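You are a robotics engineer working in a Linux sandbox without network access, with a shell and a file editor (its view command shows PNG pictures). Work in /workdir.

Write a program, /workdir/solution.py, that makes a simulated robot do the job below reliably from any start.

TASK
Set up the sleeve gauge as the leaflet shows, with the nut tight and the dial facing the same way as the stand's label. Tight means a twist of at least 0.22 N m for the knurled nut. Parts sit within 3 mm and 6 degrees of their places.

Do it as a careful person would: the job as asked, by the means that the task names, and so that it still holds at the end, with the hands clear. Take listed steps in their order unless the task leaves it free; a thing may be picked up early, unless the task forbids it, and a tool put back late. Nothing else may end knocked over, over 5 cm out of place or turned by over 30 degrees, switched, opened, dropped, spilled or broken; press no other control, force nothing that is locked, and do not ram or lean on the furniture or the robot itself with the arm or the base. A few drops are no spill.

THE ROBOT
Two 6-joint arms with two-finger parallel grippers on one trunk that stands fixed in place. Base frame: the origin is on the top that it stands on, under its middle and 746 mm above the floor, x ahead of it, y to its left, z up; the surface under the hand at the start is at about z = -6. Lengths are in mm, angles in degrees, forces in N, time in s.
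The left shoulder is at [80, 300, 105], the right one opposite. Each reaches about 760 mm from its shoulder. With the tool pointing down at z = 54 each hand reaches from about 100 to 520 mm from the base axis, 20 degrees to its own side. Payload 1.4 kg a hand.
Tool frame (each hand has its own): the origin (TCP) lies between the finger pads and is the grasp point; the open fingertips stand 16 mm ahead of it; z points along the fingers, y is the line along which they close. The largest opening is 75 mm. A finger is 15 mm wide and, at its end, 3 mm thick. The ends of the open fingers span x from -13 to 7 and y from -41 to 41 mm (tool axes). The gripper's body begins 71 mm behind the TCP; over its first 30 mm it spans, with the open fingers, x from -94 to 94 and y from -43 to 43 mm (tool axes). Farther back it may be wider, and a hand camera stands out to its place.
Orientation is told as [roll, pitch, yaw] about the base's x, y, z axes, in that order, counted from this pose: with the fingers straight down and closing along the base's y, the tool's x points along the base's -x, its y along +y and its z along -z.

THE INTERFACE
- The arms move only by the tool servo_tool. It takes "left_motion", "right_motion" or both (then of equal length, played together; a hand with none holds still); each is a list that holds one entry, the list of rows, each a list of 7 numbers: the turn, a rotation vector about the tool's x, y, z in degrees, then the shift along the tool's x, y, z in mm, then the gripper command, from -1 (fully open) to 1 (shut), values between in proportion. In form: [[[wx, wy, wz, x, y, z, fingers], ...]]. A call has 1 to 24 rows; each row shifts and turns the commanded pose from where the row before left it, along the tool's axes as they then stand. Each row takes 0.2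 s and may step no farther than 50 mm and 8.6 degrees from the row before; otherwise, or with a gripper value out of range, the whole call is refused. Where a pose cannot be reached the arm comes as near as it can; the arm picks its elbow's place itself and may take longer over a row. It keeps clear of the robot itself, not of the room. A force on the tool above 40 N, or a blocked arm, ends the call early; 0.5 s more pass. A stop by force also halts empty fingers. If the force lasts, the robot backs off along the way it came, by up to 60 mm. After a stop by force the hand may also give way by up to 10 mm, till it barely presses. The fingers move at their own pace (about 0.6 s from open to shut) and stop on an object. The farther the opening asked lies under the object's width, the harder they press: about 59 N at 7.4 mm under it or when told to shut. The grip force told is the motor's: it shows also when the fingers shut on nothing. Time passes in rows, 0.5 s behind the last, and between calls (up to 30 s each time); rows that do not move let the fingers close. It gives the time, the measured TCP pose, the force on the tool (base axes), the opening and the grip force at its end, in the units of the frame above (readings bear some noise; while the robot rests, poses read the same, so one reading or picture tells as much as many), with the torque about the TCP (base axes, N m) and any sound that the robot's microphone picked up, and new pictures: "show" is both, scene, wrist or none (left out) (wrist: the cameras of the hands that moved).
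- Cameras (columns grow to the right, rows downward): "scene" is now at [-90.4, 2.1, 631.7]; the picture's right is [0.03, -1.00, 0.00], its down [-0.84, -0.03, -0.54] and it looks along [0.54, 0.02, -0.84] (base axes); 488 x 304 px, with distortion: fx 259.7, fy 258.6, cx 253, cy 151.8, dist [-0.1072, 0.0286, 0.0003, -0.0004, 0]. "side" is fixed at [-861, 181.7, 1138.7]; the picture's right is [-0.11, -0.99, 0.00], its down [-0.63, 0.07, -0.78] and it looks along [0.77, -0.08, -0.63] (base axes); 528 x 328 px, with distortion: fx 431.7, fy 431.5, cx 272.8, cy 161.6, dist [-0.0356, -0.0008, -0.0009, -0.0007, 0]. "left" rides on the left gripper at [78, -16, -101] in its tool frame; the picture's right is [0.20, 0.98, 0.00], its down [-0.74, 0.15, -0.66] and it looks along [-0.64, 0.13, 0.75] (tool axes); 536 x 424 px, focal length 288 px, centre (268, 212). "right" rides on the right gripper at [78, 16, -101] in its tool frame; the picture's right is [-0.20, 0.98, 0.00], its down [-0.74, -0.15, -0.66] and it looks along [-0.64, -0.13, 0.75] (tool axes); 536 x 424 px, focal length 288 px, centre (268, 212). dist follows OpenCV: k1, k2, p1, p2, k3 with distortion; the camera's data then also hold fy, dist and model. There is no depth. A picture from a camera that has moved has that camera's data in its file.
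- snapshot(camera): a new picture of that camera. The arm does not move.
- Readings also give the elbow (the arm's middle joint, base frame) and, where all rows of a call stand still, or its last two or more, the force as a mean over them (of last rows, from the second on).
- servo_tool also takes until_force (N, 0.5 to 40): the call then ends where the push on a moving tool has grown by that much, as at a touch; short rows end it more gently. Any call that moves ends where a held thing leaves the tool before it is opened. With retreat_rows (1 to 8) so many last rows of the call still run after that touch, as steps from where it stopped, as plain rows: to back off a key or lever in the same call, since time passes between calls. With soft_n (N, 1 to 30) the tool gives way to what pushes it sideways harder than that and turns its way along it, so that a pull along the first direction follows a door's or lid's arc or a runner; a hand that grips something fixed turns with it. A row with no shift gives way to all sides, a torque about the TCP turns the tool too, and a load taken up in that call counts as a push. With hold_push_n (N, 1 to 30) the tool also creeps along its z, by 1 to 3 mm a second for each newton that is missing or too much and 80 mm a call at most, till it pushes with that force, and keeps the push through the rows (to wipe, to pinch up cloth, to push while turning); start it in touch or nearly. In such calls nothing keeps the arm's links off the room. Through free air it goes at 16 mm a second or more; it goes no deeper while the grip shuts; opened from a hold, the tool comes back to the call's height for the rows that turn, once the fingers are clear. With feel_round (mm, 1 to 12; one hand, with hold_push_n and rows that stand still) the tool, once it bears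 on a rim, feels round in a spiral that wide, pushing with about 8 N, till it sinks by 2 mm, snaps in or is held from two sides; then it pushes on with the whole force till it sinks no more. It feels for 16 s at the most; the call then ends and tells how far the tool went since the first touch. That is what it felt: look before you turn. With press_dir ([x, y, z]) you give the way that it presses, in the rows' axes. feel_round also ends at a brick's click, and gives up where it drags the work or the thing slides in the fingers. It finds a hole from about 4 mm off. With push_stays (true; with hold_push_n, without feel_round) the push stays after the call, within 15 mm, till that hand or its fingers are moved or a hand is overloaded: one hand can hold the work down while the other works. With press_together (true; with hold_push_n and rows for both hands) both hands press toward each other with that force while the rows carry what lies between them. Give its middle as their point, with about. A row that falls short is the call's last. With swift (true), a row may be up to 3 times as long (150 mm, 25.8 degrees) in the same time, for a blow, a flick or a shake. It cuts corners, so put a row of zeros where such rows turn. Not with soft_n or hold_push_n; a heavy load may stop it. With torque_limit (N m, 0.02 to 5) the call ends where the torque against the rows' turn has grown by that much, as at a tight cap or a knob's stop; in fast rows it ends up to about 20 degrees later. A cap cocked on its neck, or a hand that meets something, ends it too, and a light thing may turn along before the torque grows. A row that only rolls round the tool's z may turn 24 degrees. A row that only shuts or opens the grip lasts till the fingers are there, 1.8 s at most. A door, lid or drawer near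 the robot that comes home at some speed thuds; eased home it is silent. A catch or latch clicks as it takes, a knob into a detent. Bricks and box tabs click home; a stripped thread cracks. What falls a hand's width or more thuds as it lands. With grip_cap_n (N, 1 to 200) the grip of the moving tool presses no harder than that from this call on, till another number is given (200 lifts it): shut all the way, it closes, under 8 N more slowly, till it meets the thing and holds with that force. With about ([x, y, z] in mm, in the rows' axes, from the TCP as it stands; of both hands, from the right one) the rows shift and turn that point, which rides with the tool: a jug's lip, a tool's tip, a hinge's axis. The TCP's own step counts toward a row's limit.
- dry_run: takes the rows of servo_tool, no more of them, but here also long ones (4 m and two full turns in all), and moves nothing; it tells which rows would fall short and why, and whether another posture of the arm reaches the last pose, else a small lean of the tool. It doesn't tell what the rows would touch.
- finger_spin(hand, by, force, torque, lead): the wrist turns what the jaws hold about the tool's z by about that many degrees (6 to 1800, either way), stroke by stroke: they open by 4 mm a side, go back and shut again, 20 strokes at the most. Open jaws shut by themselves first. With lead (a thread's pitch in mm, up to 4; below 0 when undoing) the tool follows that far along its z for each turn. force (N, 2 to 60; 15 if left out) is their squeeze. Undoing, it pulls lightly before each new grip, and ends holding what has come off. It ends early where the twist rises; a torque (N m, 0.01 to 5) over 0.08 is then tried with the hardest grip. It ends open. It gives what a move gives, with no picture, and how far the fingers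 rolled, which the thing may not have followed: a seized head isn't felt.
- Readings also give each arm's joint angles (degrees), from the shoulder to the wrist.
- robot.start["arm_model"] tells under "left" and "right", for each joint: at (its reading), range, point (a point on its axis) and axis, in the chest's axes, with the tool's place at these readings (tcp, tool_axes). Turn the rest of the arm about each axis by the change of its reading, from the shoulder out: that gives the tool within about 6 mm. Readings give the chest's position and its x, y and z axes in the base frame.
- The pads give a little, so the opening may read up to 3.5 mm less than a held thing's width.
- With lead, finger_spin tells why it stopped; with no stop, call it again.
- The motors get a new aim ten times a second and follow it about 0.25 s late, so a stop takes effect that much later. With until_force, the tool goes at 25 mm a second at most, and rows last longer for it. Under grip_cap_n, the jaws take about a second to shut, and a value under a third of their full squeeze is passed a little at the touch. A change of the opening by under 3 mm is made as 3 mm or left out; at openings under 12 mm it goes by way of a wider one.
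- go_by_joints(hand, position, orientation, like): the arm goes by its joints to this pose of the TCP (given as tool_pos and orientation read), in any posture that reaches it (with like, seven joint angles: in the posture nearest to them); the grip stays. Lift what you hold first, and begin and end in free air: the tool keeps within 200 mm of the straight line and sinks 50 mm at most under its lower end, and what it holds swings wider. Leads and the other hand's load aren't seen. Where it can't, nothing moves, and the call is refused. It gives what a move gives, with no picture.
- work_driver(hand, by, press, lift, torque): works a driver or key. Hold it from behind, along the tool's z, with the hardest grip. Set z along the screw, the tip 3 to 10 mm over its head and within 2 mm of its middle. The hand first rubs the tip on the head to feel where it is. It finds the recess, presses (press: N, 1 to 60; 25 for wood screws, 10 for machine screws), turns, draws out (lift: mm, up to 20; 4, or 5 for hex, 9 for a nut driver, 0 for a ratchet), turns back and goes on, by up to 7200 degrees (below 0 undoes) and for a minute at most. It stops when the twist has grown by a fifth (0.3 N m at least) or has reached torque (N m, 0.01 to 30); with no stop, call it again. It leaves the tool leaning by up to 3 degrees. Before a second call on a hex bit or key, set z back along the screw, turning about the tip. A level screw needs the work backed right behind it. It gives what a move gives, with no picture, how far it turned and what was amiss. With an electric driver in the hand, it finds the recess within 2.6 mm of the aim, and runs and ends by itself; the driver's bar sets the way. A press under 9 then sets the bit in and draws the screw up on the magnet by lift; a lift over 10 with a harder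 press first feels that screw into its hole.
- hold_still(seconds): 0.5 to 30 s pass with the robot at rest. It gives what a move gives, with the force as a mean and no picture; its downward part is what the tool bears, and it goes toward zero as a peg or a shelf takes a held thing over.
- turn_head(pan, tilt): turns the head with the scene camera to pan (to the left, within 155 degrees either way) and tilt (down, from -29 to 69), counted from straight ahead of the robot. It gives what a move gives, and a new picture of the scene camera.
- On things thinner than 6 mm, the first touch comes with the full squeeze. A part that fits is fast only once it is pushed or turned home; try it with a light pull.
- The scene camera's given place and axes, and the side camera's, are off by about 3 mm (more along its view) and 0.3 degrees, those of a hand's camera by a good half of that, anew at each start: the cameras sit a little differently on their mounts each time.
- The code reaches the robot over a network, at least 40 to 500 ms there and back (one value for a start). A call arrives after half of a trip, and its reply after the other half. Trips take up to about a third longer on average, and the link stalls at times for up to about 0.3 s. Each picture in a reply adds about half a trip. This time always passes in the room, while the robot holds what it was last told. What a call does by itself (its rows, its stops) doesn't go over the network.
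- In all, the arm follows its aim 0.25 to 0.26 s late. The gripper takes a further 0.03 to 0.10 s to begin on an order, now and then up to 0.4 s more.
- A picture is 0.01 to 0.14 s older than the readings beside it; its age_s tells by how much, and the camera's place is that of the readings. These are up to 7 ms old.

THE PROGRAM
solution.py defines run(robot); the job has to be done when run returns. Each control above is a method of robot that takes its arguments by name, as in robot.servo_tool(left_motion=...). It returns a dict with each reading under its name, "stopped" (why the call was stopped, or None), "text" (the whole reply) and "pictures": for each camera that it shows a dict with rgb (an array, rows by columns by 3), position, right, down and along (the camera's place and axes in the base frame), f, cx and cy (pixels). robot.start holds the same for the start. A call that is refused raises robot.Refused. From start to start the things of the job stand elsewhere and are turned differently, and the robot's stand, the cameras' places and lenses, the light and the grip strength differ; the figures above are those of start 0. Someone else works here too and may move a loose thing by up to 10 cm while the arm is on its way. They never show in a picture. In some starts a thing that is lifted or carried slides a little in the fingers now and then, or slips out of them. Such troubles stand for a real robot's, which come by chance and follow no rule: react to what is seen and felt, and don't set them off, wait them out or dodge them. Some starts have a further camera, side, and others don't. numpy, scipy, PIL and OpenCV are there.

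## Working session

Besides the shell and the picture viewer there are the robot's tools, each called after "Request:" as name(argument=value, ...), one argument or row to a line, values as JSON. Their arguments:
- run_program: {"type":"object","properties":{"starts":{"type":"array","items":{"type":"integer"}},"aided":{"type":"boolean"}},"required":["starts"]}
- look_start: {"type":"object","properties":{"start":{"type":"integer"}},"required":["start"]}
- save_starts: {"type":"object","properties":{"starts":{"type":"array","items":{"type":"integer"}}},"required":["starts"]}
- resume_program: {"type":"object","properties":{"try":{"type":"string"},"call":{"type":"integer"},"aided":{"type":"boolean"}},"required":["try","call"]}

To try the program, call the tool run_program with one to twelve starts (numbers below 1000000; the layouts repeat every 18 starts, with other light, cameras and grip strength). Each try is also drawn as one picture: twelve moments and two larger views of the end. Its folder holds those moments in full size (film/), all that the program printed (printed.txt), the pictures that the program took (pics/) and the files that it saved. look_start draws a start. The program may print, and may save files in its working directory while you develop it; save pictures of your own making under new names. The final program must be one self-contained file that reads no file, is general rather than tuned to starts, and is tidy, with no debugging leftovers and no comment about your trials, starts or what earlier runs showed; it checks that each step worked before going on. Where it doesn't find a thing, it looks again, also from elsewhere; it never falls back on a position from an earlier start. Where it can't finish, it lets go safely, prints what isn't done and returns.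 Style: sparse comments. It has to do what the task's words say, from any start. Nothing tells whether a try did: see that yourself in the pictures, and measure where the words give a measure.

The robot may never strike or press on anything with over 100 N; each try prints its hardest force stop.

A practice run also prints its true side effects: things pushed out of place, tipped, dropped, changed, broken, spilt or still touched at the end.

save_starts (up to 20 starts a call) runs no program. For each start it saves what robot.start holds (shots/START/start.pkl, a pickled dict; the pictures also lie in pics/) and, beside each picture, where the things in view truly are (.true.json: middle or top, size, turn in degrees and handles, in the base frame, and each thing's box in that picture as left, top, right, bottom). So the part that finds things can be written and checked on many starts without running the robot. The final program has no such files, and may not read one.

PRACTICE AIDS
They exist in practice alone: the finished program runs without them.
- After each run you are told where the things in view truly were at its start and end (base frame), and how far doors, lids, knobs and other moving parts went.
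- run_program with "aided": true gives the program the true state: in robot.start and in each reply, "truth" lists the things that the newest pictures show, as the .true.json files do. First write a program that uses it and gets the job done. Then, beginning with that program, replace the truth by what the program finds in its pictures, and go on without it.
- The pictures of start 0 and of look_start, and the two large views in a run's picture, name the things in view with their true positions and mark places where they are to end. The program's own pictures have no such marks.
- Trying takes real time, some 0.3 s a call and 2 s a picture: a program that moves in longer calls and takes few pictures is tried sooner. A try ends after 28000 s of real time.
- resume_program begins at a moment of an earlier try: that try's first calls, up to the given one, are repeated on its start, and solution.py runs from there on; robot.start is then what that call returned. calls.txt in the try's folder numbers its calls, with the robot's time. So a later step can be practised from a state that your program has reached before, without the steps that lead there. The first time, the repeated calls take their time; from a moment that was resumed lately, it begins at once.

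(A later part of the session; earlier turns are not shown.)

```bash
cd /workdir && ls -la . src dev && cat src/a_geom.py src/b_shape.py
```

```text
.:
total 88
drwxr-xr-x  9 agent agent  4096 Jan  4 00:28 .
drwxr-xr-x 22 root  root   4096 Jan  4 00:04 ..
drwxr-xr-x  2 agent agent  4096 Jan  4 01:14 dev
drwxr-xr-x  2 agent agent  4096 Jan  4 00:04 pics
drwxr-xr-x 26 agent agent  4096 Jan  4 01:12 runs
drwxr-xr-x 20 agent agent  4096 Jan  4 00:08 shots
-rw-r--r--  1 agent agent 45352 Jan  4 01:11 solution.py
drwxr-xr-x  2 agent agent  4096 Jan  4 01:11 src
drwxr-xr-x  3 agent agent  4096 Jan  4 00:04 start0
drwxr-xr-x  2 agent agent  4096 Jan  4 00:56 v

dev:
total 1060
drwxr-xr-x 2 agent agent   4096 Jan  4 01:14 .
drwxr-xr-x 9 agent agent   4096 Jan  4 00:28 ..
-rw-r--r-- 1 agent agent   2198 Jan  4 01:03 bundle.py
-rw-r--r-- 1 agent agent    690 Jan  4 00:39 crops.py
-rw-r--r-- 1 agent agent   1328 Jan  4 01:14 d1.py
-rw-r--r-- 1 agent agent   1220 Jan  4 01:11 f1.py
-rw-r--r-- 1 agent agent    361 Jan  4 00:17 kin0.py
-rw-r--r-- 1 agent agent   1050 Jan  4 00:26 kin1.py
-rw-r--r-- 1 agent agent    742 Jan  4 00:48 lib.py
-rw-r--r-- 1 agent agent    985 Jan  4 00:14 mont.py
-rw-r--r-- 1 agent agent   3342 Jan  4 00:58 p1.py
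-rw-r--r-- 1 agent agent    916 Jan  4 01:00 p2.py
-rw-r--r-- 1 agent agent   2123 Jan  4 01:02 p3.py
-rw-r--r-- 1 agent agent    908 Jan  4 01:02 p4.py
-rw-r--r-- 1 agent agent   1846 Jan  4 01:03 p5.py
-rw-r--r-- 1 agent agent  16957 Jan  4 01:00 pp.pkl
-rw-r--r-- 1 agent agent  17396 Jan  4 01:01 pp2.pkl
-rw-r--r-- 1 agent agent  40522 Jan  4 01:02 pp3.pkl
-rw-r--r-- 1 agent agent   1800 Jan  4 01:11 s1.py
-rw-r--r-- 1 agent agent  21206 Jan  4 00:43 st.pkl
-rw-r--r-- 1 agent agent  55243 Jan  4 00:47 st2.pkl
-rw-r--r-- 1 agent agent 766865 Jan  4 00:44 stP.pkl
-rw-r--r-- 1 agent agent   2905 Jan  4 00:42 stand0.py
-rw-r--r-- 1 agent agent    716 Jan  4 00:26 t1.py
-rw-r--r-- 1 agent agent    984 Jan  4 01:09 t10.py
-rw-r--r-- 1 agent agent    620 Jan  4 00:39 t2.py
-rw-r--r-- 1 agent agent    574 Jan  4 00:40 t3.py
-rw-r--r-- 1 agent agent    315 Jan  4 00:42 t4.py
-rw-r--r-- 1 agent agent   1500 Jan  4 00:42 t5.py
-rw-r--r-- 1 agent agent   2037 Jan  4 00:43 t6.py
-rw-r--r-- 1 agent agent   1390 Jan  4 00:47 t7.py
-rw-r--r-- 1 agent agent   1712 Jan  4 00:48 t8.py
-rw-r--r-- 1 agent agent    430 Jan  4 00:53 t9.py
-rw-r--r-- 1 agent agent    707 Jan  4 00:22 tile.py
-rw-r--r-- 1 agent agent    598 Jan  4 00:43 tune.py
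-rw-r--r-- 1 agent agent    694 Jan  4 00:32 vl.py
-rw-r--r-- 1 agent agent   1821 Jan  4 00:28 x_arm.py
-rw-r--r-- 1 agent agent   2363 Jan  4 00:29 x_collect.py
-rw-r--r-- 1 agent agent   2385 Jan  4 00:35 x_collect2.py
-rw-r--r-- 1 agent agent    566 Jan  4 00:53 x_fric.py
-rw-r--r-- 1 agent agent   1094 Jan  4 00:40 x_grip.py
-rw-r--r-- 1 agent agent   1314 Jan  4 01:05 x_pulse.py
-rw-r--r-- 1 agent agent    336 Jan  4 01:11 x_survey.py

src:
total 80
drwxr-xr-x 2 agent agent  4096 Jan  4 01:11 .
drwxr-xr-x 9 agent agent  4096 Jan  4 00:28 ..
-rw-r--r-- 1 agent agent  3709 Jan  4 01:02 a_geom.py
-rw-r--r-- 1 agent agent  4671 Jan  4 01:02 b_shape.py
-rw-r--r-- 1 agent agent  8815 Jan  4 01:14 c_parts.py
-rw-r--r-- 1 agent agent  9559 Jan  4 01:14 d_vision.py
-rw-r--r-- 1 agent agent  5788 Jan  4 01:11 e_rig.py
-rw-r--r-- 1 agent agent  6183 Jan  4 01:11 f_arm.py
-rw-r--r-- 1 agent agent  6919 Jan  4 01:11 g_room.py
-rw-r--r-- 1 agent agent 11902 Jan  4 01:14 h_scene.py
"""Sets up the sleeve gauge: vee block, sleeve, spacer, arm, washer, nut, dial.

Parts are found and measured by fitting edge models to the hand cameras' pictures, and the same
sightings calibrate the arms. World frame: the base's, with z = 0 on the table. Units: mm, degrees.
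"""
import functools
import itertools

import cv2
import numpy as np
from scipy import ndimage
from scipy.spatial import ConvexHull

X, Y, Z = np.eye(3)
DOWN = np.diag([-1.0, 1.0, -1.0])
norm = np.linalg.norm


class Setback(Exception):
    """A step went wrong and may be tried again."""


# ---------------------------------------------------------------- geometry

def unit(v):
    v = np.asarray(v, float)
    return v / (norm(v, axis=-1, keepdims=True) + 1e-12)


def turn(degrees):
    return cv2.Rodrigues(np.radians(np.asarray(degrees, float)))[0]


def turn_of(R):
    return np.degrees(cv2.Rodrigues(np.ascontiguousarray(R[:3, :3]))[0].ravel())


def pose(R=np.eye(3), p=(0, 0, 0)):
    T = np.zeros(np.broadcast_shapes(np.shape(R)[:-2], np.shape(p)[:-1]) + (4, 4))
    T[..., :3, :3], T[..., :3, 3], T[..., 3, 3] = R, p, 1
    return T


def shift(x, y, z):
    return pose(p=(x, y, z))


def up(height):
    return pose(p=np.multiply.outer(height, Z))


def spin(axis, degrees):
    a, K = np.radians(degrees)[..., None, None], np.cross(np.eye(3), axis)
    return pose(np.eye(3) + np.sin(a) * K + (1 - np.cos(a)) * (K @ K))


def flat(p, yaw):
    return pose(p=p) @ spin(Z, yaw)


def inv(T):
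    return np.linalg.inv(T)


def apply(T, points):
    return np.asarray(points, float) @ T[..., :3, :3].swapaxes(-1, -2) + (
        T[:3, 3] if T.ndim == 2 else T[..., None, :3, 3])


def heading(v):
    return np.degrees(np.arctan2(v[..., 1], v[..., 0]))


def angle(a, b):
    return np.degrees(np.arccos(np.clip((unit(a) * unit(b)).sum(-1), -1, 1)))


def nudge(T, d):
    """T turned about its own origin by d[:3] and shifted by d[3:], both in outer axes."""
    return pose(turn(d[:3]) @ T[:3, :3], T[:3, 3] + d[3:])


def gap(A, B):
    """The nudge that takes A to B."""
    return np.r_[turn_of(B[:3, :3] @ A[:3, :3].T), B[:3, 3] - A[:3, 3]]


def every(degrees):
    return np.arange(0, 360, degrees)


# -------------------------------------------------------------- kinematics

LINKS = np.array([[0, 0, 0], [20, 0, 0], [0, 0, 264], [245, 0, 60], [0, 0, -74], [0, 0, 0]], float)
AXES = np.array([Z, Y, Y, Y, X, Z])
FLANGE = pose(DOWN, (-44, 0, -166.3))
ZERO = np.array([0, 0, 90, 90, 90, 0.0])
REAL_JOINTS = [0, 1, 3, 4, 5, 6]


def chain(base, q):
    """Frames of the six joints and of the tool."""
    frames = [base]
    for link, axis, value in zip(LINKS, AXES, np.moveaxis(np.asarray(q, float), -1, 0)):
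        T = spin(axis, value)
        T[..., :3, 3] = link
        frames.append(frames[-1] @ T)
    return frames[1:] + [frames[-1] @ FLANGE]


def joints_for(base, T):
    """Joint angles, elbow up, for tool poses; NaN where they are too far."""
    W = inv(base) @ T @ inv(FLANGE)
    w = W[..., :3, 3]
    q1 = heading(w)
    R = spin(Z, -q1) @ W
    pitch = np.arctan2(R[..., 0, 2], R[..., 2, 2])
    q5 = -np.arcsin(np.clip(R[..., 1, 2], -1, 1))
    q6 = np.arctan2(R[..., 1, 0], R[..., 1, 1])
    upper, fore, wrist = norm(LINKS[2:5], axis=1)
    x = np.hypot(w[..., 0], w[..., 1]) - LINKS[1, 0] + wrist * np.sin(pitch)
    z = w[..., 2] + wrist * np.cos(pitch)
    c = (x * x + z * z - upper ** 2 - fore ** 2) / (2 * upper * fore)
    bend = np.arccos(np.where(abs(c) < 1, c, np.nan))
    q2 = np.arctan2(x, z) - np.arctan2(fore * np.sin(bend), upper + fore * c)
    q3 = bend - np.arctan2(LINKS[3, 0], LINKS[3, 2])
    return np.stack([q1, *np.degrees([q2, q3, pitch - q2 - q3, q5, q6])], -1)


# ------------------------------------------------------------ part models

class Shape:
    """Sampled edges and the convex solids that can hide them. An edge holds its point, its tangent,
    the normals of the faces to its right and left, its weights as a crease and as an outline, and
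    the two faces' tones (-1 black, 1 white, 0 unknown)."""

    def __init__(self, edges, solids):
        self.edges, self.solids = np.array(edges, float).reshape(-1, 16), solids
        self.corners = np.vstack(solids) if solids else np.zeros((0, 3))

    def planes(self):
        return [np.unique(ConvexHull(s).equations.round(5), axis=0) for s in self.solids]

    def __add__(self, other):
        return Shape(np.vstack([self.edges, other.edges]), self.solids + other.solids)

    def moved(self, T):
        e = self.edges.copy()
        e[:, :12] = (e[:, :12].reshape(-1, 3) @ T[:3, :3].T).reshape(-1, 12)
        e[:, :3] += T[:3, 3]
        return Shape(e, [apply(T, s) for s in self.solids])

    def hides(self, points, eye, grow=-0.3):
        hidden = np.zeros(len(points), bool)
        for planes in self.planes:
            outside = points @ planes[:, :3].T + planes[:, 3] - grow
            rate = (eye - points) @ planes[:, :3].T
            at = -outside / np.where(abs(rate) < 1e-9, 1e-9, rate)
            enter = np.where(rate < 0, at, 0).max(1, initial=0)
            leave = np.where(rate >= 0, at, 1).min(1, initial=1)
            hidden |= enter < leave
        return hidden

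    def visible(self, eye):
        """Points, tangents, weights and expected contrasts of the edges seen from eye."""
        e = self.edges
        ray = eye - e[:, :3]
        a, b = (ray * e[:, 6:9]).sum(1) > 0, (ray * e[:, 9:12]).sum(1) > 0
        weight = np.where(a ^ b, e[:, 13], e[:, 12] * (a & b))
        keep = np.flatnonzero(weight > 0)
        keep = keep[~self.hides(e[keep, :3], eye)]
        return e[keep, :3], e[keep, 3:6], weight[keep], (a * e[:, 14] - b * e[:, 15])[keep]


def edge(p, q, right, left, crease=0.6, tone=0):
    p, q = np.asarray(p, float), np.asarray(q, float)
    n = max(1, round(norm(q - p) / 1.5))
    rest = np.r_[unit(q - p), right, left, crease, 1, tone, tone]
    return list(np.c_[p + np.outer((np.arange(n) + 0.5) / n, q - p), np.tile(rest, (n, 1))])


def circle(radius, count, z=0.0):
    a = np.arange(count) * 2 * np.pi / count
    return np.c_[radius * np.cos(a), radius * np.sin(a), np.full(count, z)]


def lathe(*profile, tones=0):
    """A turned part from its (radius, height) profile: up the outside, then down the bore."""
    P = np.array(profile, float)
    step = np.roll(P, -1, 0) - P
    normals, tones = unit(np.c_[step[:, 1], -step[:, 0]]), np.broadcast_to(tones, len(P))
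    edges, solids = [], []
    for k in np.flatnonzero(P[:, 0]):
        (r, z), (dr, dz), before, n = P[k], step[k], normals[k - 1], normals[k]
        for u in circle(1, max(12, round(r * 4.2))):
            edges.append(np.r_[u * r + Z * z, -u[1], u[0], 0, u * before[0] + Z * before[1],
                               u * n[0] + Z * n[1], 0.6, 1, tones[k - 1], tones[k]])
        if dz > 0:
            solids.append(np.vstack([circle(r, 20, z), circle(r + dr, 20, z + dz)]))
        if dz > 1.4:
            ring = circle(1, 96)
            for i in range(0, 96, 2):
                edges += edge(ring[i] * r + Z * z, ring[i] * (r + dr) + Z * (z + dz),
                              ring[i + 1] * n[0] + Z * n[1], ring[i - 1] * n[0] + Z * n[1], 0, tones[k])
    return Shape(edges, solids)


def tube(bore, radius, z0, z1, tones=0):
    return lathe((bore, z0), (radius, z0), (radius, z1), (bore, z1), tones=tones)


def hole(x, radius, z0, z1):
    edges = tube(radius, radius + 1, z0, z1).edges
    return Shape(edges[norm(edges[:, :2], axis=1) < radius + 0.5], []).moved(shift(x, 0, 0))


def prism(outline, z0, z1, pieces=None):
    """An anticlockwise outline drawn up from z0 to z1; pieces lists its convex parts."""
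    P = np.c_[np.array(outline, float)[:, :2], np.zeros(len(outline))]
    Q = np.roll(P, -1, 0)
    normals = unit(np.cross(Q - P, Z))
    edges = []
    for p, q, n, before in zip(P, Q, normals, np.roll(normals, 1, 0)):
        edges += edge(p + Z * z0, q + Z * z0, -Z, n) + edge(p + Z * z1, q + Z * z1, n, Z)
        edges += edge(p + Z * z0, p + Z * z1, n, before, 0.6 * (n @ before < 0.85))
    pieces = pieces or [list(range(len(P)))]
    return Shape(edges, [np.vstack([P[i] + Z * z0, P[i] + Z * z1]) for i in pieces])


def box(x, y, length, width, z0, z1):
    return prism(np.array([[-1, -1], [1, -1], [1, 1], [-1, 1]]) * [length / 2, width / 2] + [x, y], z0, z1)
```

```bash
cd /workdir && cat src/c_parts.py src/d_vision.py
```

```text
def stand_shape():
    """Origin on the plate's top, x toward the pin, the label toward -y."""
    shape = box(0, 0, 209.6, 119.5, -20.3, -1.6)
    shape.edges[:, 12] = 0.15
    for x, y in itertools.product((-93, 93), (-48, 48)):
        shape += prism(circle(5.4, 6), 0, 4).moved(flat((x, y, 0), 30))
    for yaw, (at, half) in zip(every(90), [(22.6, 8), (28.6, 15)] * 2):
        stop = prism([(at, 0), (at + 7.8, 0), (at + 7.8, 6), (at + 1.8, 6), (at, 2.5)], -half, half)
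        shape += stop.moved(flat((-50, 0, 0), yaw) @ spin(X, 90))
    shape += lathe((0, 0), (9.9, 0), (9.9, 64.2), (8.2, 66.7), (5.6, 66.7), (5.6, 80.5), (5, 82.2),
                   (0, 82.2)).moved(shift(25, 0, 0))
    return shape + lathe((0, 0), (4.85, 0), (4.85, 67.7), (2.8, 71), (0, 71)).moved(shift(75, 0, 0))


def vee_shape():
    outline = [(-22, -15), (0, -15), (22, -15), (22, 15), (13.9, 15), (0, 1), (-13.9, 15), (-22, 15)]
    return prism(outline, -27.9, 27.9, [[0, 1, 5, 6, 7], [1, 2, 3, 4, 5]]).moved(spin(X, 90))


def arm_shape():
    ring = circle(17.85, 40)
    shape = prism(np.r_[np.roll(ring, 10, 0)[:21] + X * 50, ring[10:31] - X * 75], -5.8, 5.8)
    return shape + hole(0, 10.5, -5.8, 5.8) + hole(50, 5.3, -5.8, 5.8) + hole(-75, 4.6, -5.8, 5.8)


def dial_shape():
    """The face looks along z and the stem points along -y."""
    case = lathe((0, -9), (25, -9), (26.7, -6.9), (26.7, 8.3), (24.6, 9), (1.5, 9), (0, 9),
                 tones=(-1, -1, -1, -1, 1, -1, 0))
    stem = lathe((0, 26), (7.9, 26), (7.9, 33), (3.6, 33), (3.6, 48), (1.4, 49.3), (1.4, 54.5), (0, 54.5))
    cap = lathe((0, 27), (2.3, 27), (2.3, 35.3), (0, 35.3))
    return case + stem.moved(spin(X, 90)) + cap.moved(spin(X, -90))


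def leaflet_shape():
    """A board that leans back along y; its solids are steps under it."""
    corners = np.array([[-210, -96, 2], [210, -96, 2], [210, 66, 264], [-210, 66, 264]], float)
    face = unit(np.cross(X, corners[2] - corners[1]))
    edges = sum((edge(p, q, -face, face) for p, q in zip(corners, np.roll(corners, -1, 0))), [])
    steps = np.linspace(corners[1], corners[2], 13)
    return Shape(edges, [box(0, (a[1] + 97) / 2, 420, 97 - a[1], a[2], b[2]).solids[0]
                         for a, b in zip(steps, steps[1:])])


STAND, LEAFLET = stand_shape(), leaflet_shape()
HOLDER = (box(-35, 0, 70, 70, 0, 29.8) + box(35, 0, 70, 69.3, 0, 10.5) + hole(-35, 4.4, 0, 29.8)
          + lathe((0, 10.5), (10, 10.5), (10, 22), (4.5, 22), (4.5, 26), (0, 26)).moved(shift(40, 0, 0)))
REST = box(0, 0, 50, 60, 0, 9) + box(0, 0, 24, 60, 9, 21.5)
PLATE = 20
FINGERTIP = np.array([[7, 0, 16], [-4, 0, 16], [-14, 0, 9], [-31, 0, -12]], float)
PAD = np.array([-0.5, 0, 9])


def grips(across, down, width, depth, middle=(0, 0, 0), cost=0.0, leans=range(-48, 49, 6)):
    """Grasps that close along one direction and reach to a depth past the middle along another."""
    found = []
    for side, lean in itertools.product((1, -1), leans):
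        R = turn(across * lean) @ np.c_[np.cross(across * side, down), across * side, down]
        lowest = ((FINGERTIP[:3] - PAD) @ R.T @ down).max()
        found.append((pose(R, middle + down * (depth - lowest) - R @ PAD), width, cost))
    return found


def upended(*turns):
    return np.array([pose(turn(t)) for t in ((0, 0, 0), *turns)])


class Thing:
    """Something on the table; T is its pose once it is known."""

    def __init__(self, name, shape, colour, alike=upended(), rests=upended()):
        self.name, self.shape, self.colour, self.alike = name, shape, colour, alike
        self.rests = [up(-apply(R, shape.corners)[:, 2].min()) @ R for R in rests]
        self.radius = norm(shape.corners, axis=1).max()
        self.inside = 0.8 * shape.edges[::len(shape.edges) // 60, :3] + 0.2 * shape.edges[:, :3].mean(0)
        self.mark = Landmark(None)

    def headings(self, rest):
        """The headings that tell apart for this way of lying."""
        same = ((rest @ self.alike @ inv(rest))[:, 2, 2] > 0.999).sum()
        return np.arange(0, 360 / same, 5 if self.radius > 60 else 10)

    @property
    def T(self):
        return self.mark.T

    @T.setter
    def T(self, T):
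        self.mark = Landmark(T)


class Part(Thing):
    """A part of the gauge: it goes in by `entry` to its seat, and is let go `drop` above it."""

    def __init__(self, name, shape, colour, alike, rests, grasps, seat, entry, drop=0.0):
        super().__init__(name, shape, colour, alike, rests)
        self.grasps, self.widths, self.costs = map(np.array, zip(*grasps))
        self.seat, self.entry, self.drop = seat, entry, drop
        self.round = len(alike) > 4


def catalogue():
    """The parts in the leaflet's order."""
    round_ = spin(Z, every(10))
    reversible = np.r_[round_, round_ @ spin(X, 180)]
    sideways = [X * 90, X * -90, Y * 90, Y * -90]
    vee = Part('vee block', vee_shape(), 'steel', upended(Z * 180), upended(X * 90, Y * 90, X * 180),
               grips(X, -Z, 44, 4) + grips(X, -Z, 44, 7, cost=2, leans=every(15))
               + grips(Y, -Z, 56, 13, cost=3, leans=every(15)) + grips(Y, -Z, 56, 7, X * 14, 4, every(15)),
               shift(-50, 0, 15), 6)
    sleeve = Part('sleeve', tube(7.4, 11.57, -39.9, 39.9, (0, -1, 0, 0)), 'black', reversible,
                  upended(X * 90)[::-1],
                  grips(X, Y, 24, 5, leans=range(-66, 67, 6)), shift(-50, 0, 33) @ spin(X, 90), 6, 3)
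    spacer = Part('spacer', tube(10.5, 16.3, -27.1, 26.9), 'brass', reversible, upended(sideways[0]),
                  grips(X, -Z, 34, -3) + grips(X, -Z, 34, -3, cost=1, leans=(-60, -54, 54, 60)),
                  shift(25, 0, 27.5), 82)
    arm = Part('gauge arm', arm_shape(), 'red', upended(X * 180), upended(),
               sum((grips(Y, -Z, 36, 3, X * x, cost) for x, cost in ((5, 0), (-15, 0.5), (25, 1.5), (-40, 3))), []),
               shift(25, 0, 61), 27)
    washer = Part('washer', tube(6.6, 15.5, -2.6, 2.2), 'steel', reversible, upended(),
                  grips(X, -Z, 32, 4) + grips(X, -Z, 32, 1.8, cost=1), shift(25, 0, 70), 15, 2)
    nut = Part('nut', tube(6.25, 17.65, -4.8, 8.5) + Shape([], tube(6, 11, -9, -4.8).solids), 'black', round_,
               upended(X * 180), grips(X, -Z, 36, 4), shift(25, 0, 82), 9)
    rim = sum((grips(turn(Z * a) @ X, down, 54, 6, cost=abs(a) / 12, leans=range(-42, 43, 6))
               for a in (0, -35, 35) for down in (Z, -Z)), [])
    dial = Part('dial', dial_shape(), 'dial', upended(), upended(Y * 180),
                rim + grips(Z, -Y, 18, 0, leans=range(-45, 46, 9)), shift(-50, 0, 100) @ spin(X, 90), 22)
    return [vee, sleeve, spacer, arm, washer, nut, dial]


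# ------------------------------------------------------------ robot models

def mirrored(points, opening):
    points = np.array(points, float)
    points[:, 1] += opening / 2
    other = points.copy()
    other[:, 1] *= -1
    return [points, other]


def finger_outline():
    """What a hand camera sees of its open fingers."""
    a, b = mirrored([(-48.7, 2.2, -33.2), (-31.3, 1.2, -12.2), (-13, 0.3, 8.8), (-4.1, 0, 15.8), (6.1, 0, 15.8),
                     (6.1, 2.8, 15.8), (6.4, 5.05, 2.2), (6.4, 7.45, -11.2), (6.4, 15.4, -30.2)], 75)
    return Shape(sum((edge(p, q, -Z, Z, 0, -1) for line in (a, b[::-1]) for p, q in zip(line, line[1:])), []), [])


def hand_solids(opening):
    tip = [(7, 0, 16), (7, 2.8, 16), (-4, 0, 16), (-4, 2.8, 16), (-13, 0, 9), (-13, 4, 9)]
    knee = [(7, 1, -11), (7, 7.5, -11), (-31, 1, -11), (-31, 7.5, -11)]
    root = [(x, y, z) for x, z in ((7, -52), (-62, -52), (7, -70), (-90, -70)) for y in (3, 24)]
    return mirrored(tip + knee, opening) + mirrored(knee + root, opening) + box(-44, 0, 102, 90, -101, -61).solids


def hand_balls(opening, out):
    """Balls (x, y, z, radius) that fill the hand, the six at the fingertips first."""
    tips = [(5.5, 1.5, 14.5, 1.5), (-3, 1.5, 14.5, 1.5), (-12, 1.5, 8, 1.5)]
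    finger = [(x, y, z, r) for xs, y, z, r in (((4, -7, -17), 2.5, 1, 3.5), ((3, -11, -25), 4, -11, 6),
                                               ((0, -18, -36), 8, -28, 10), ((-3, -25, -47), 12, -46, 14),
                                               ((-4, -28, -52, -80), 13, -68, 17)) for x in xs]
    body = [(x, y, -82, 26) for x in (-12, -44, -76) for y in (-26, 0, 26)]
    body += [(-44, 0, -120, 42), (-44, 0, -166, 50)]
    camera = [(78, -16 * out, -106, 29), (50, -10 * out, -118, 20), (20, 0, -120, 20)]
    return np.vstack(mirrored(tips, opening) + mirrored(finger, opening) + [body, camera])


FINGERS = finger_outline()
LINK_BALLS = {1: [(0, 0, z, 48) for z in range(44, 265, 44)],
              2: [(x, 0, 60, 48) for x in range(45, 246, 40)], 3: [(0, 0, -40, 50)]}
MAST = [tube(0, radius, 0, top).solids[0] + X * x for radius, top, x in ((58, 75, -40), (30, 230, -52), (30, 400, -85))]


# ------------------------------------------------------------------ vision

def camera_pose(picture):
    axes = np.array([picture['right'], picture['down'], picture['along']], float).T
    u, _, vt = np.linalg.svd(axes)
    return pose(u @ vt, picture['position'])


def sample(image, uv):
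    uv = np.asarray(uv, np.float32)
    grid = uv.reshape(-1, uv.shape[-2], 2)
    out = cv2.remap(image, grid, None, cv2.INTER_LINEAR, borderMode=cv2.BORDER_REPLICATE)
    return out.reshape(uv.shape[:-1] + image.shape[2:])


class View:
    """One picture, with its camera's pose and the pixels that the robot does not hide."""

    def __init__(self, picture):
        self.rgb = np.asarray(picture['rgb'], np.float32)
        self.T = camera_pose(picture)
        self.f = np.array([picture['f'], picture.get('fy', picture['f'])], float)
        self.centre = np.array([picture['cx'], picture['cy']], float) - 0.5
        self.dist = np.array(picture.get('dist', np.zeros(5)), float)
        r, g, b = np.moveaxis(16 * np.sqrt(self.rgb + 8), 2, 0)
        channels = [((r + 2 * g + b) / 4, 0.6), (1.3 * (r - g), 0.9), (1.3 * ((r + g) / 2 - b), 0.9)]
        tone = np.dstack([cv2.GaussianBlur(c, (0, 0), blur) for c, blur in channels])
        self.du = cv2.Scharr(tone, -1, 1, 0, scale=1 / 32)
        self.dv = cv2.Scharr(tone, -1, 0, 1, scale=1 / 32)
        self.grain = float(np.median(np.sqrt((self.du ** 2 + self.dv ** 2).sum(2))))
        self.clear = np.zeros(self.rgb.shape[:2], np.uint8)
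        self.clear[3:-3, 3:-3] = 1

    def response(self):
        """For eight directions, how strong an edge runs near each pixel, less the clutter round it."""
        uu, vv, uv = (cv2.GaussianBlur((a * b).sum(2), (0, 0), 0.7) for a, b in
                      ((self.du, self.du), (self.dv, self.dv), (self.du, self.dv)))
        maps = []
        for a in np.radians(every(45)):
            bias = (uu - vv) * float(np.cos(a)) + 2 * uv * float(np.sin(a))
            power = (np.sqrt(abs(uu + vv + bias) / 2) - 1.5 * np.sqrt(abs(uu + vv - bias) / 2) - 0.5).clip(0)
            maps.append(cv2.blur(cv2.dilate(power / (power + 2.5) * self.clear, np.ones((3, 3))), (3, 3)))
        clutter = cv2.blur(np.mean(maps, 0), (21, 21))
        return (100 * (maps - clutter) * self.clear).astype(np.int8).reshape(8, -1)

    def pixels(self, local):
        xy = local[..., :2] / np.maximum(local[..., 2:], 5)
        r2 = np.minimum((xy * xy).sum(-1, keepdims=True), 3)
        return xy * (1 + self.dist[0] * r2 + self.dist[1] * r2 * r2) * self.f + self.centre

    def project(self, points):
        return self.pixels((points - self.T[:3, 3]) @ self.T[:3, :3])

    def ground(self, uv, z):
        """Where the rays through these pixels meet the level z."""
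        xy = seen = (np.asarray(uv, float) - self.centre) / self.f
        for _ in range(6 * bool(self.dist.any())):
            r2 = (xy * xy).sum(-1, keepdims=True)
            xy = seen / (1 + self.dist[0] * r2 + self.dist[1] * r2 * r2)
        ray = xy @ self.T[:3, :2].T + self.T[:3, 2]
        return self.T[:3, 3] + ray * (z - self.T[2, 3]) / np.minimum(ray[..., 2:], -0.02)

    def shows(self, uv):
        u, v = np.moveaxis(np.rint(uv).astype(int), -1, 0)
        return self.clear[np.clip(v, 0, len(self.clear) - 1), np.clip(u, 0, self.clear.shape[1] - 1)] > 0

    def cover(self, solids, margin=4):
        """Marks convex solids, given in camera axes, as hiding what is behind them."""
        for solid in solids:
            if (solid[:, 2] > 10).sum() > 2:
                uv = np.clip(self.pixels(solid[solid[:, 2] > 10]), -3000, 3000)
                hull = cv2.convexHull(np.rint(uv).astype(np.int32))
                cv2.fillConvexPoly(self.clear, hull, 0)
                cv2.polylines(self.clear, [hull], True, 0, 2 * margin)

    def trace(self, shape, T, others=(), spacing=2.5, masked=True):
        """The model's visible edges: points, pixels, normals in the picture, weights, contrasts."""
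        eye = self.T[:3, 3]
        points, tangents, weight, contrast = shape.visible(apply(inv(T), eye))
        world = apply(T, points)
        uv = self.project(world)
        along = self.project(apply(T, points + 0.5 * tangents)) - uv
        normals = unit(np.c_[-along[:, 1], along[:, 0]])
        keep = self.shows(uv) if masked else np.ones(len(uv), bool)
        for other, at in others:
            keep[keep] = ~other.hides(apply(inv(at), world[keep]), apply(inv(at), eye), 0.7)
        keep = np.flatnonzero(keep)
        keep = keep[np.argsort(-weight[keep], kind='stable')]
        keep = keep[np.unique(np.floor(uv[keep] / spacing) @ [1, 4096], return_index=True)[1]]
        return points[keep], uv[keep], normals[keep], weight[keep], contrast[keep]

    def edges_near(self, uv, normals, contrast, reach):
        """Offsets and strengths (0 to 1) of the picture's edges along each normal."""
        s = np.arange(-reach - 0.7, reach + 1, 0.7)
        line = uv[:, None] + normals[:, None] * s[:, None]
        side = np.c_[-normals[:, 1], normals[:, 0]][:, None]
        du, dv = (sum(sample(d, line + k * side) for k in (-1.2, 0, 1.2)) / 3 for d in (self.du, self.dv))
        nu, nv = normals.T[:, :, None, None]
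        rise = du * nu + dv * nv
        across = norm(rise, axis=2) * (rise[..., 0] * contrast[:, None] >= 0)
        askew = norm(dv * nu - du * nv, axis=2)
        a, b, c = across[:, :-2], across[:, 1:-1], across[:, 2:]
        offset = s[1:-1] + 0.35 * (a - c) / np.minimum(a - 2 * b + c, -1e-6)
        power = np.maximum(b - 1.2 * askew[:, 1:-1] - 0.5 * self.grain, 0)
        strength = power / (power + 2.5 + self.grain) * ((b >= a) & (b > c) & self.shows(line[:, 1:-1]))
        strength *= (b / (ndimage.maximum_filter1d(b, 9, axis=1) + 1e-6)) ** 2
        best = np.argsort(-strength, 1)[:, :4]
        return np.take_along_axis(offset, best, 1).clip(-99, 99), np.take_along_axis(strength, best, 1)


def outline_match(views, shape, T, offsets):
    """How well the model's edges lie on the pictures' edges, for each shift of the pose T."""
    found, shown, whole = 0, 0, 1
    for view in views:
        _, uv, normals, weight, _ = view.trace(shape, T, spacing=5, masked=False)
        moves = view.project(T[:3, 3] + offsets) - view.project(T[:3, 3])
        u, v = np.moveaxis(np.rint(uv + moves[:, None]).astype(int), 2, 0)
        pixel = np.ravel_multi_index((v, u), view.clear.shape, 'clip')
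        found = found + view.response[np.rint(heading(normals) / 22.5).astype(int) % 8, pixel] @ weight / 100
        shown, whole = shown + view.clear.ravel()[pixel] @ weight, max(whole, weight.sum())
    return found / np.maximum(shown, 0.6 * whole)


def search(views, shape, poses, radius, step=3.0, count=3):
    """The best few of these poses, each shifted over the table by up to radius."""
    line = np.arange(-(radius // step), radius // step + 1) * step
    offsets = np.array(list(itertools.product(line, line, [0])))
    scores = np.array([outline_match(views, shape, T, offsets) for T in poses])
    found = []
    for i in np.argsort(-scores.max(1)):
        T = pose(p=offsets[scores[i].argmax()]) @ poses[i]
        if len(found) < count and all(norm(gap(T, other)) > 16 for _, other in found):
            found.append((scores[i].max(), T))
    return found


class Fit:
    """A model pulled onto the edges in some views, from a first guess with the given spread."""

    def __init__(self, views, shape, guess, spread, others=(), reach=8, start=None):
        spread = np.asarray(spread, float)
        prior = np.diag(spread ** -2.0) if spread.ndim == 1 else np.linalg.inv(spread)
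        self.T = guess if start is None else start
        self.score, self.count, self.information = 0.0, 0, np.zeros((6, 6))
        width = reach / 2
        while True:
            traces = [(view, *view.trace(shape, self.T, others)) for view in views]
            traces = [(*t, *t[0].edges_near(t[2], t[3], t[5], 2 * width + 1.5)) for t in traces if len(t[1]) > 3]
            if not traces:
                return
            for _ in range(4):
                pull = self.weigh(traces, width)
                step = np.linalg.solve(self.information + prior, pull - prior @ gap(guess, self.T))
                self.T = nudge(self.T, step)
            if width <= 0.8:
                break
            width = max(0.8, width * 0.55)
        self.weigh(traces, 1.0)
        self.strain = float(np.sqrt(gap(guess, self.T) @ prior @ gap(guess, self.T)))

    def weigh(self, traces, width):
        self.information, pull, found, total, self.count = np.zeros((6, 6)), np.zeros(6), 0.0, 0.0, 0
        for view, points, uv, normals, weight, _, offsets, strengths in traces:
            world = apply(self.T, points)
            now = view.project(world)
            slope = np.stack([((view.project(world + 0.1 * a) - now) * normals).sum(1) * 10 for a in (X, Y, Z)], 1)
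            jacobian = np.c_[np.radians(np.cross(world - self.T[:3, 3], slope)), slope]
            miss = offsets - ((now - uv) * normals).sum(1, keepdims=True)
            match = strengths * np.exp(-0.5 * (miss / width) ** 2)
            share = weight[:, None] * match / (match.sum(1, keepdims=True) + 0.25)
            self.information += jacobian.T @ (jacobian * share.sum(1, keepdims=True))
            pull += jacobian.T @ (share * miss).sum(1)
            found, total = found + weight @ match.max(1), total + weight.sum()
            self.count += len(points)
        self.score = found / total
        return pull
```

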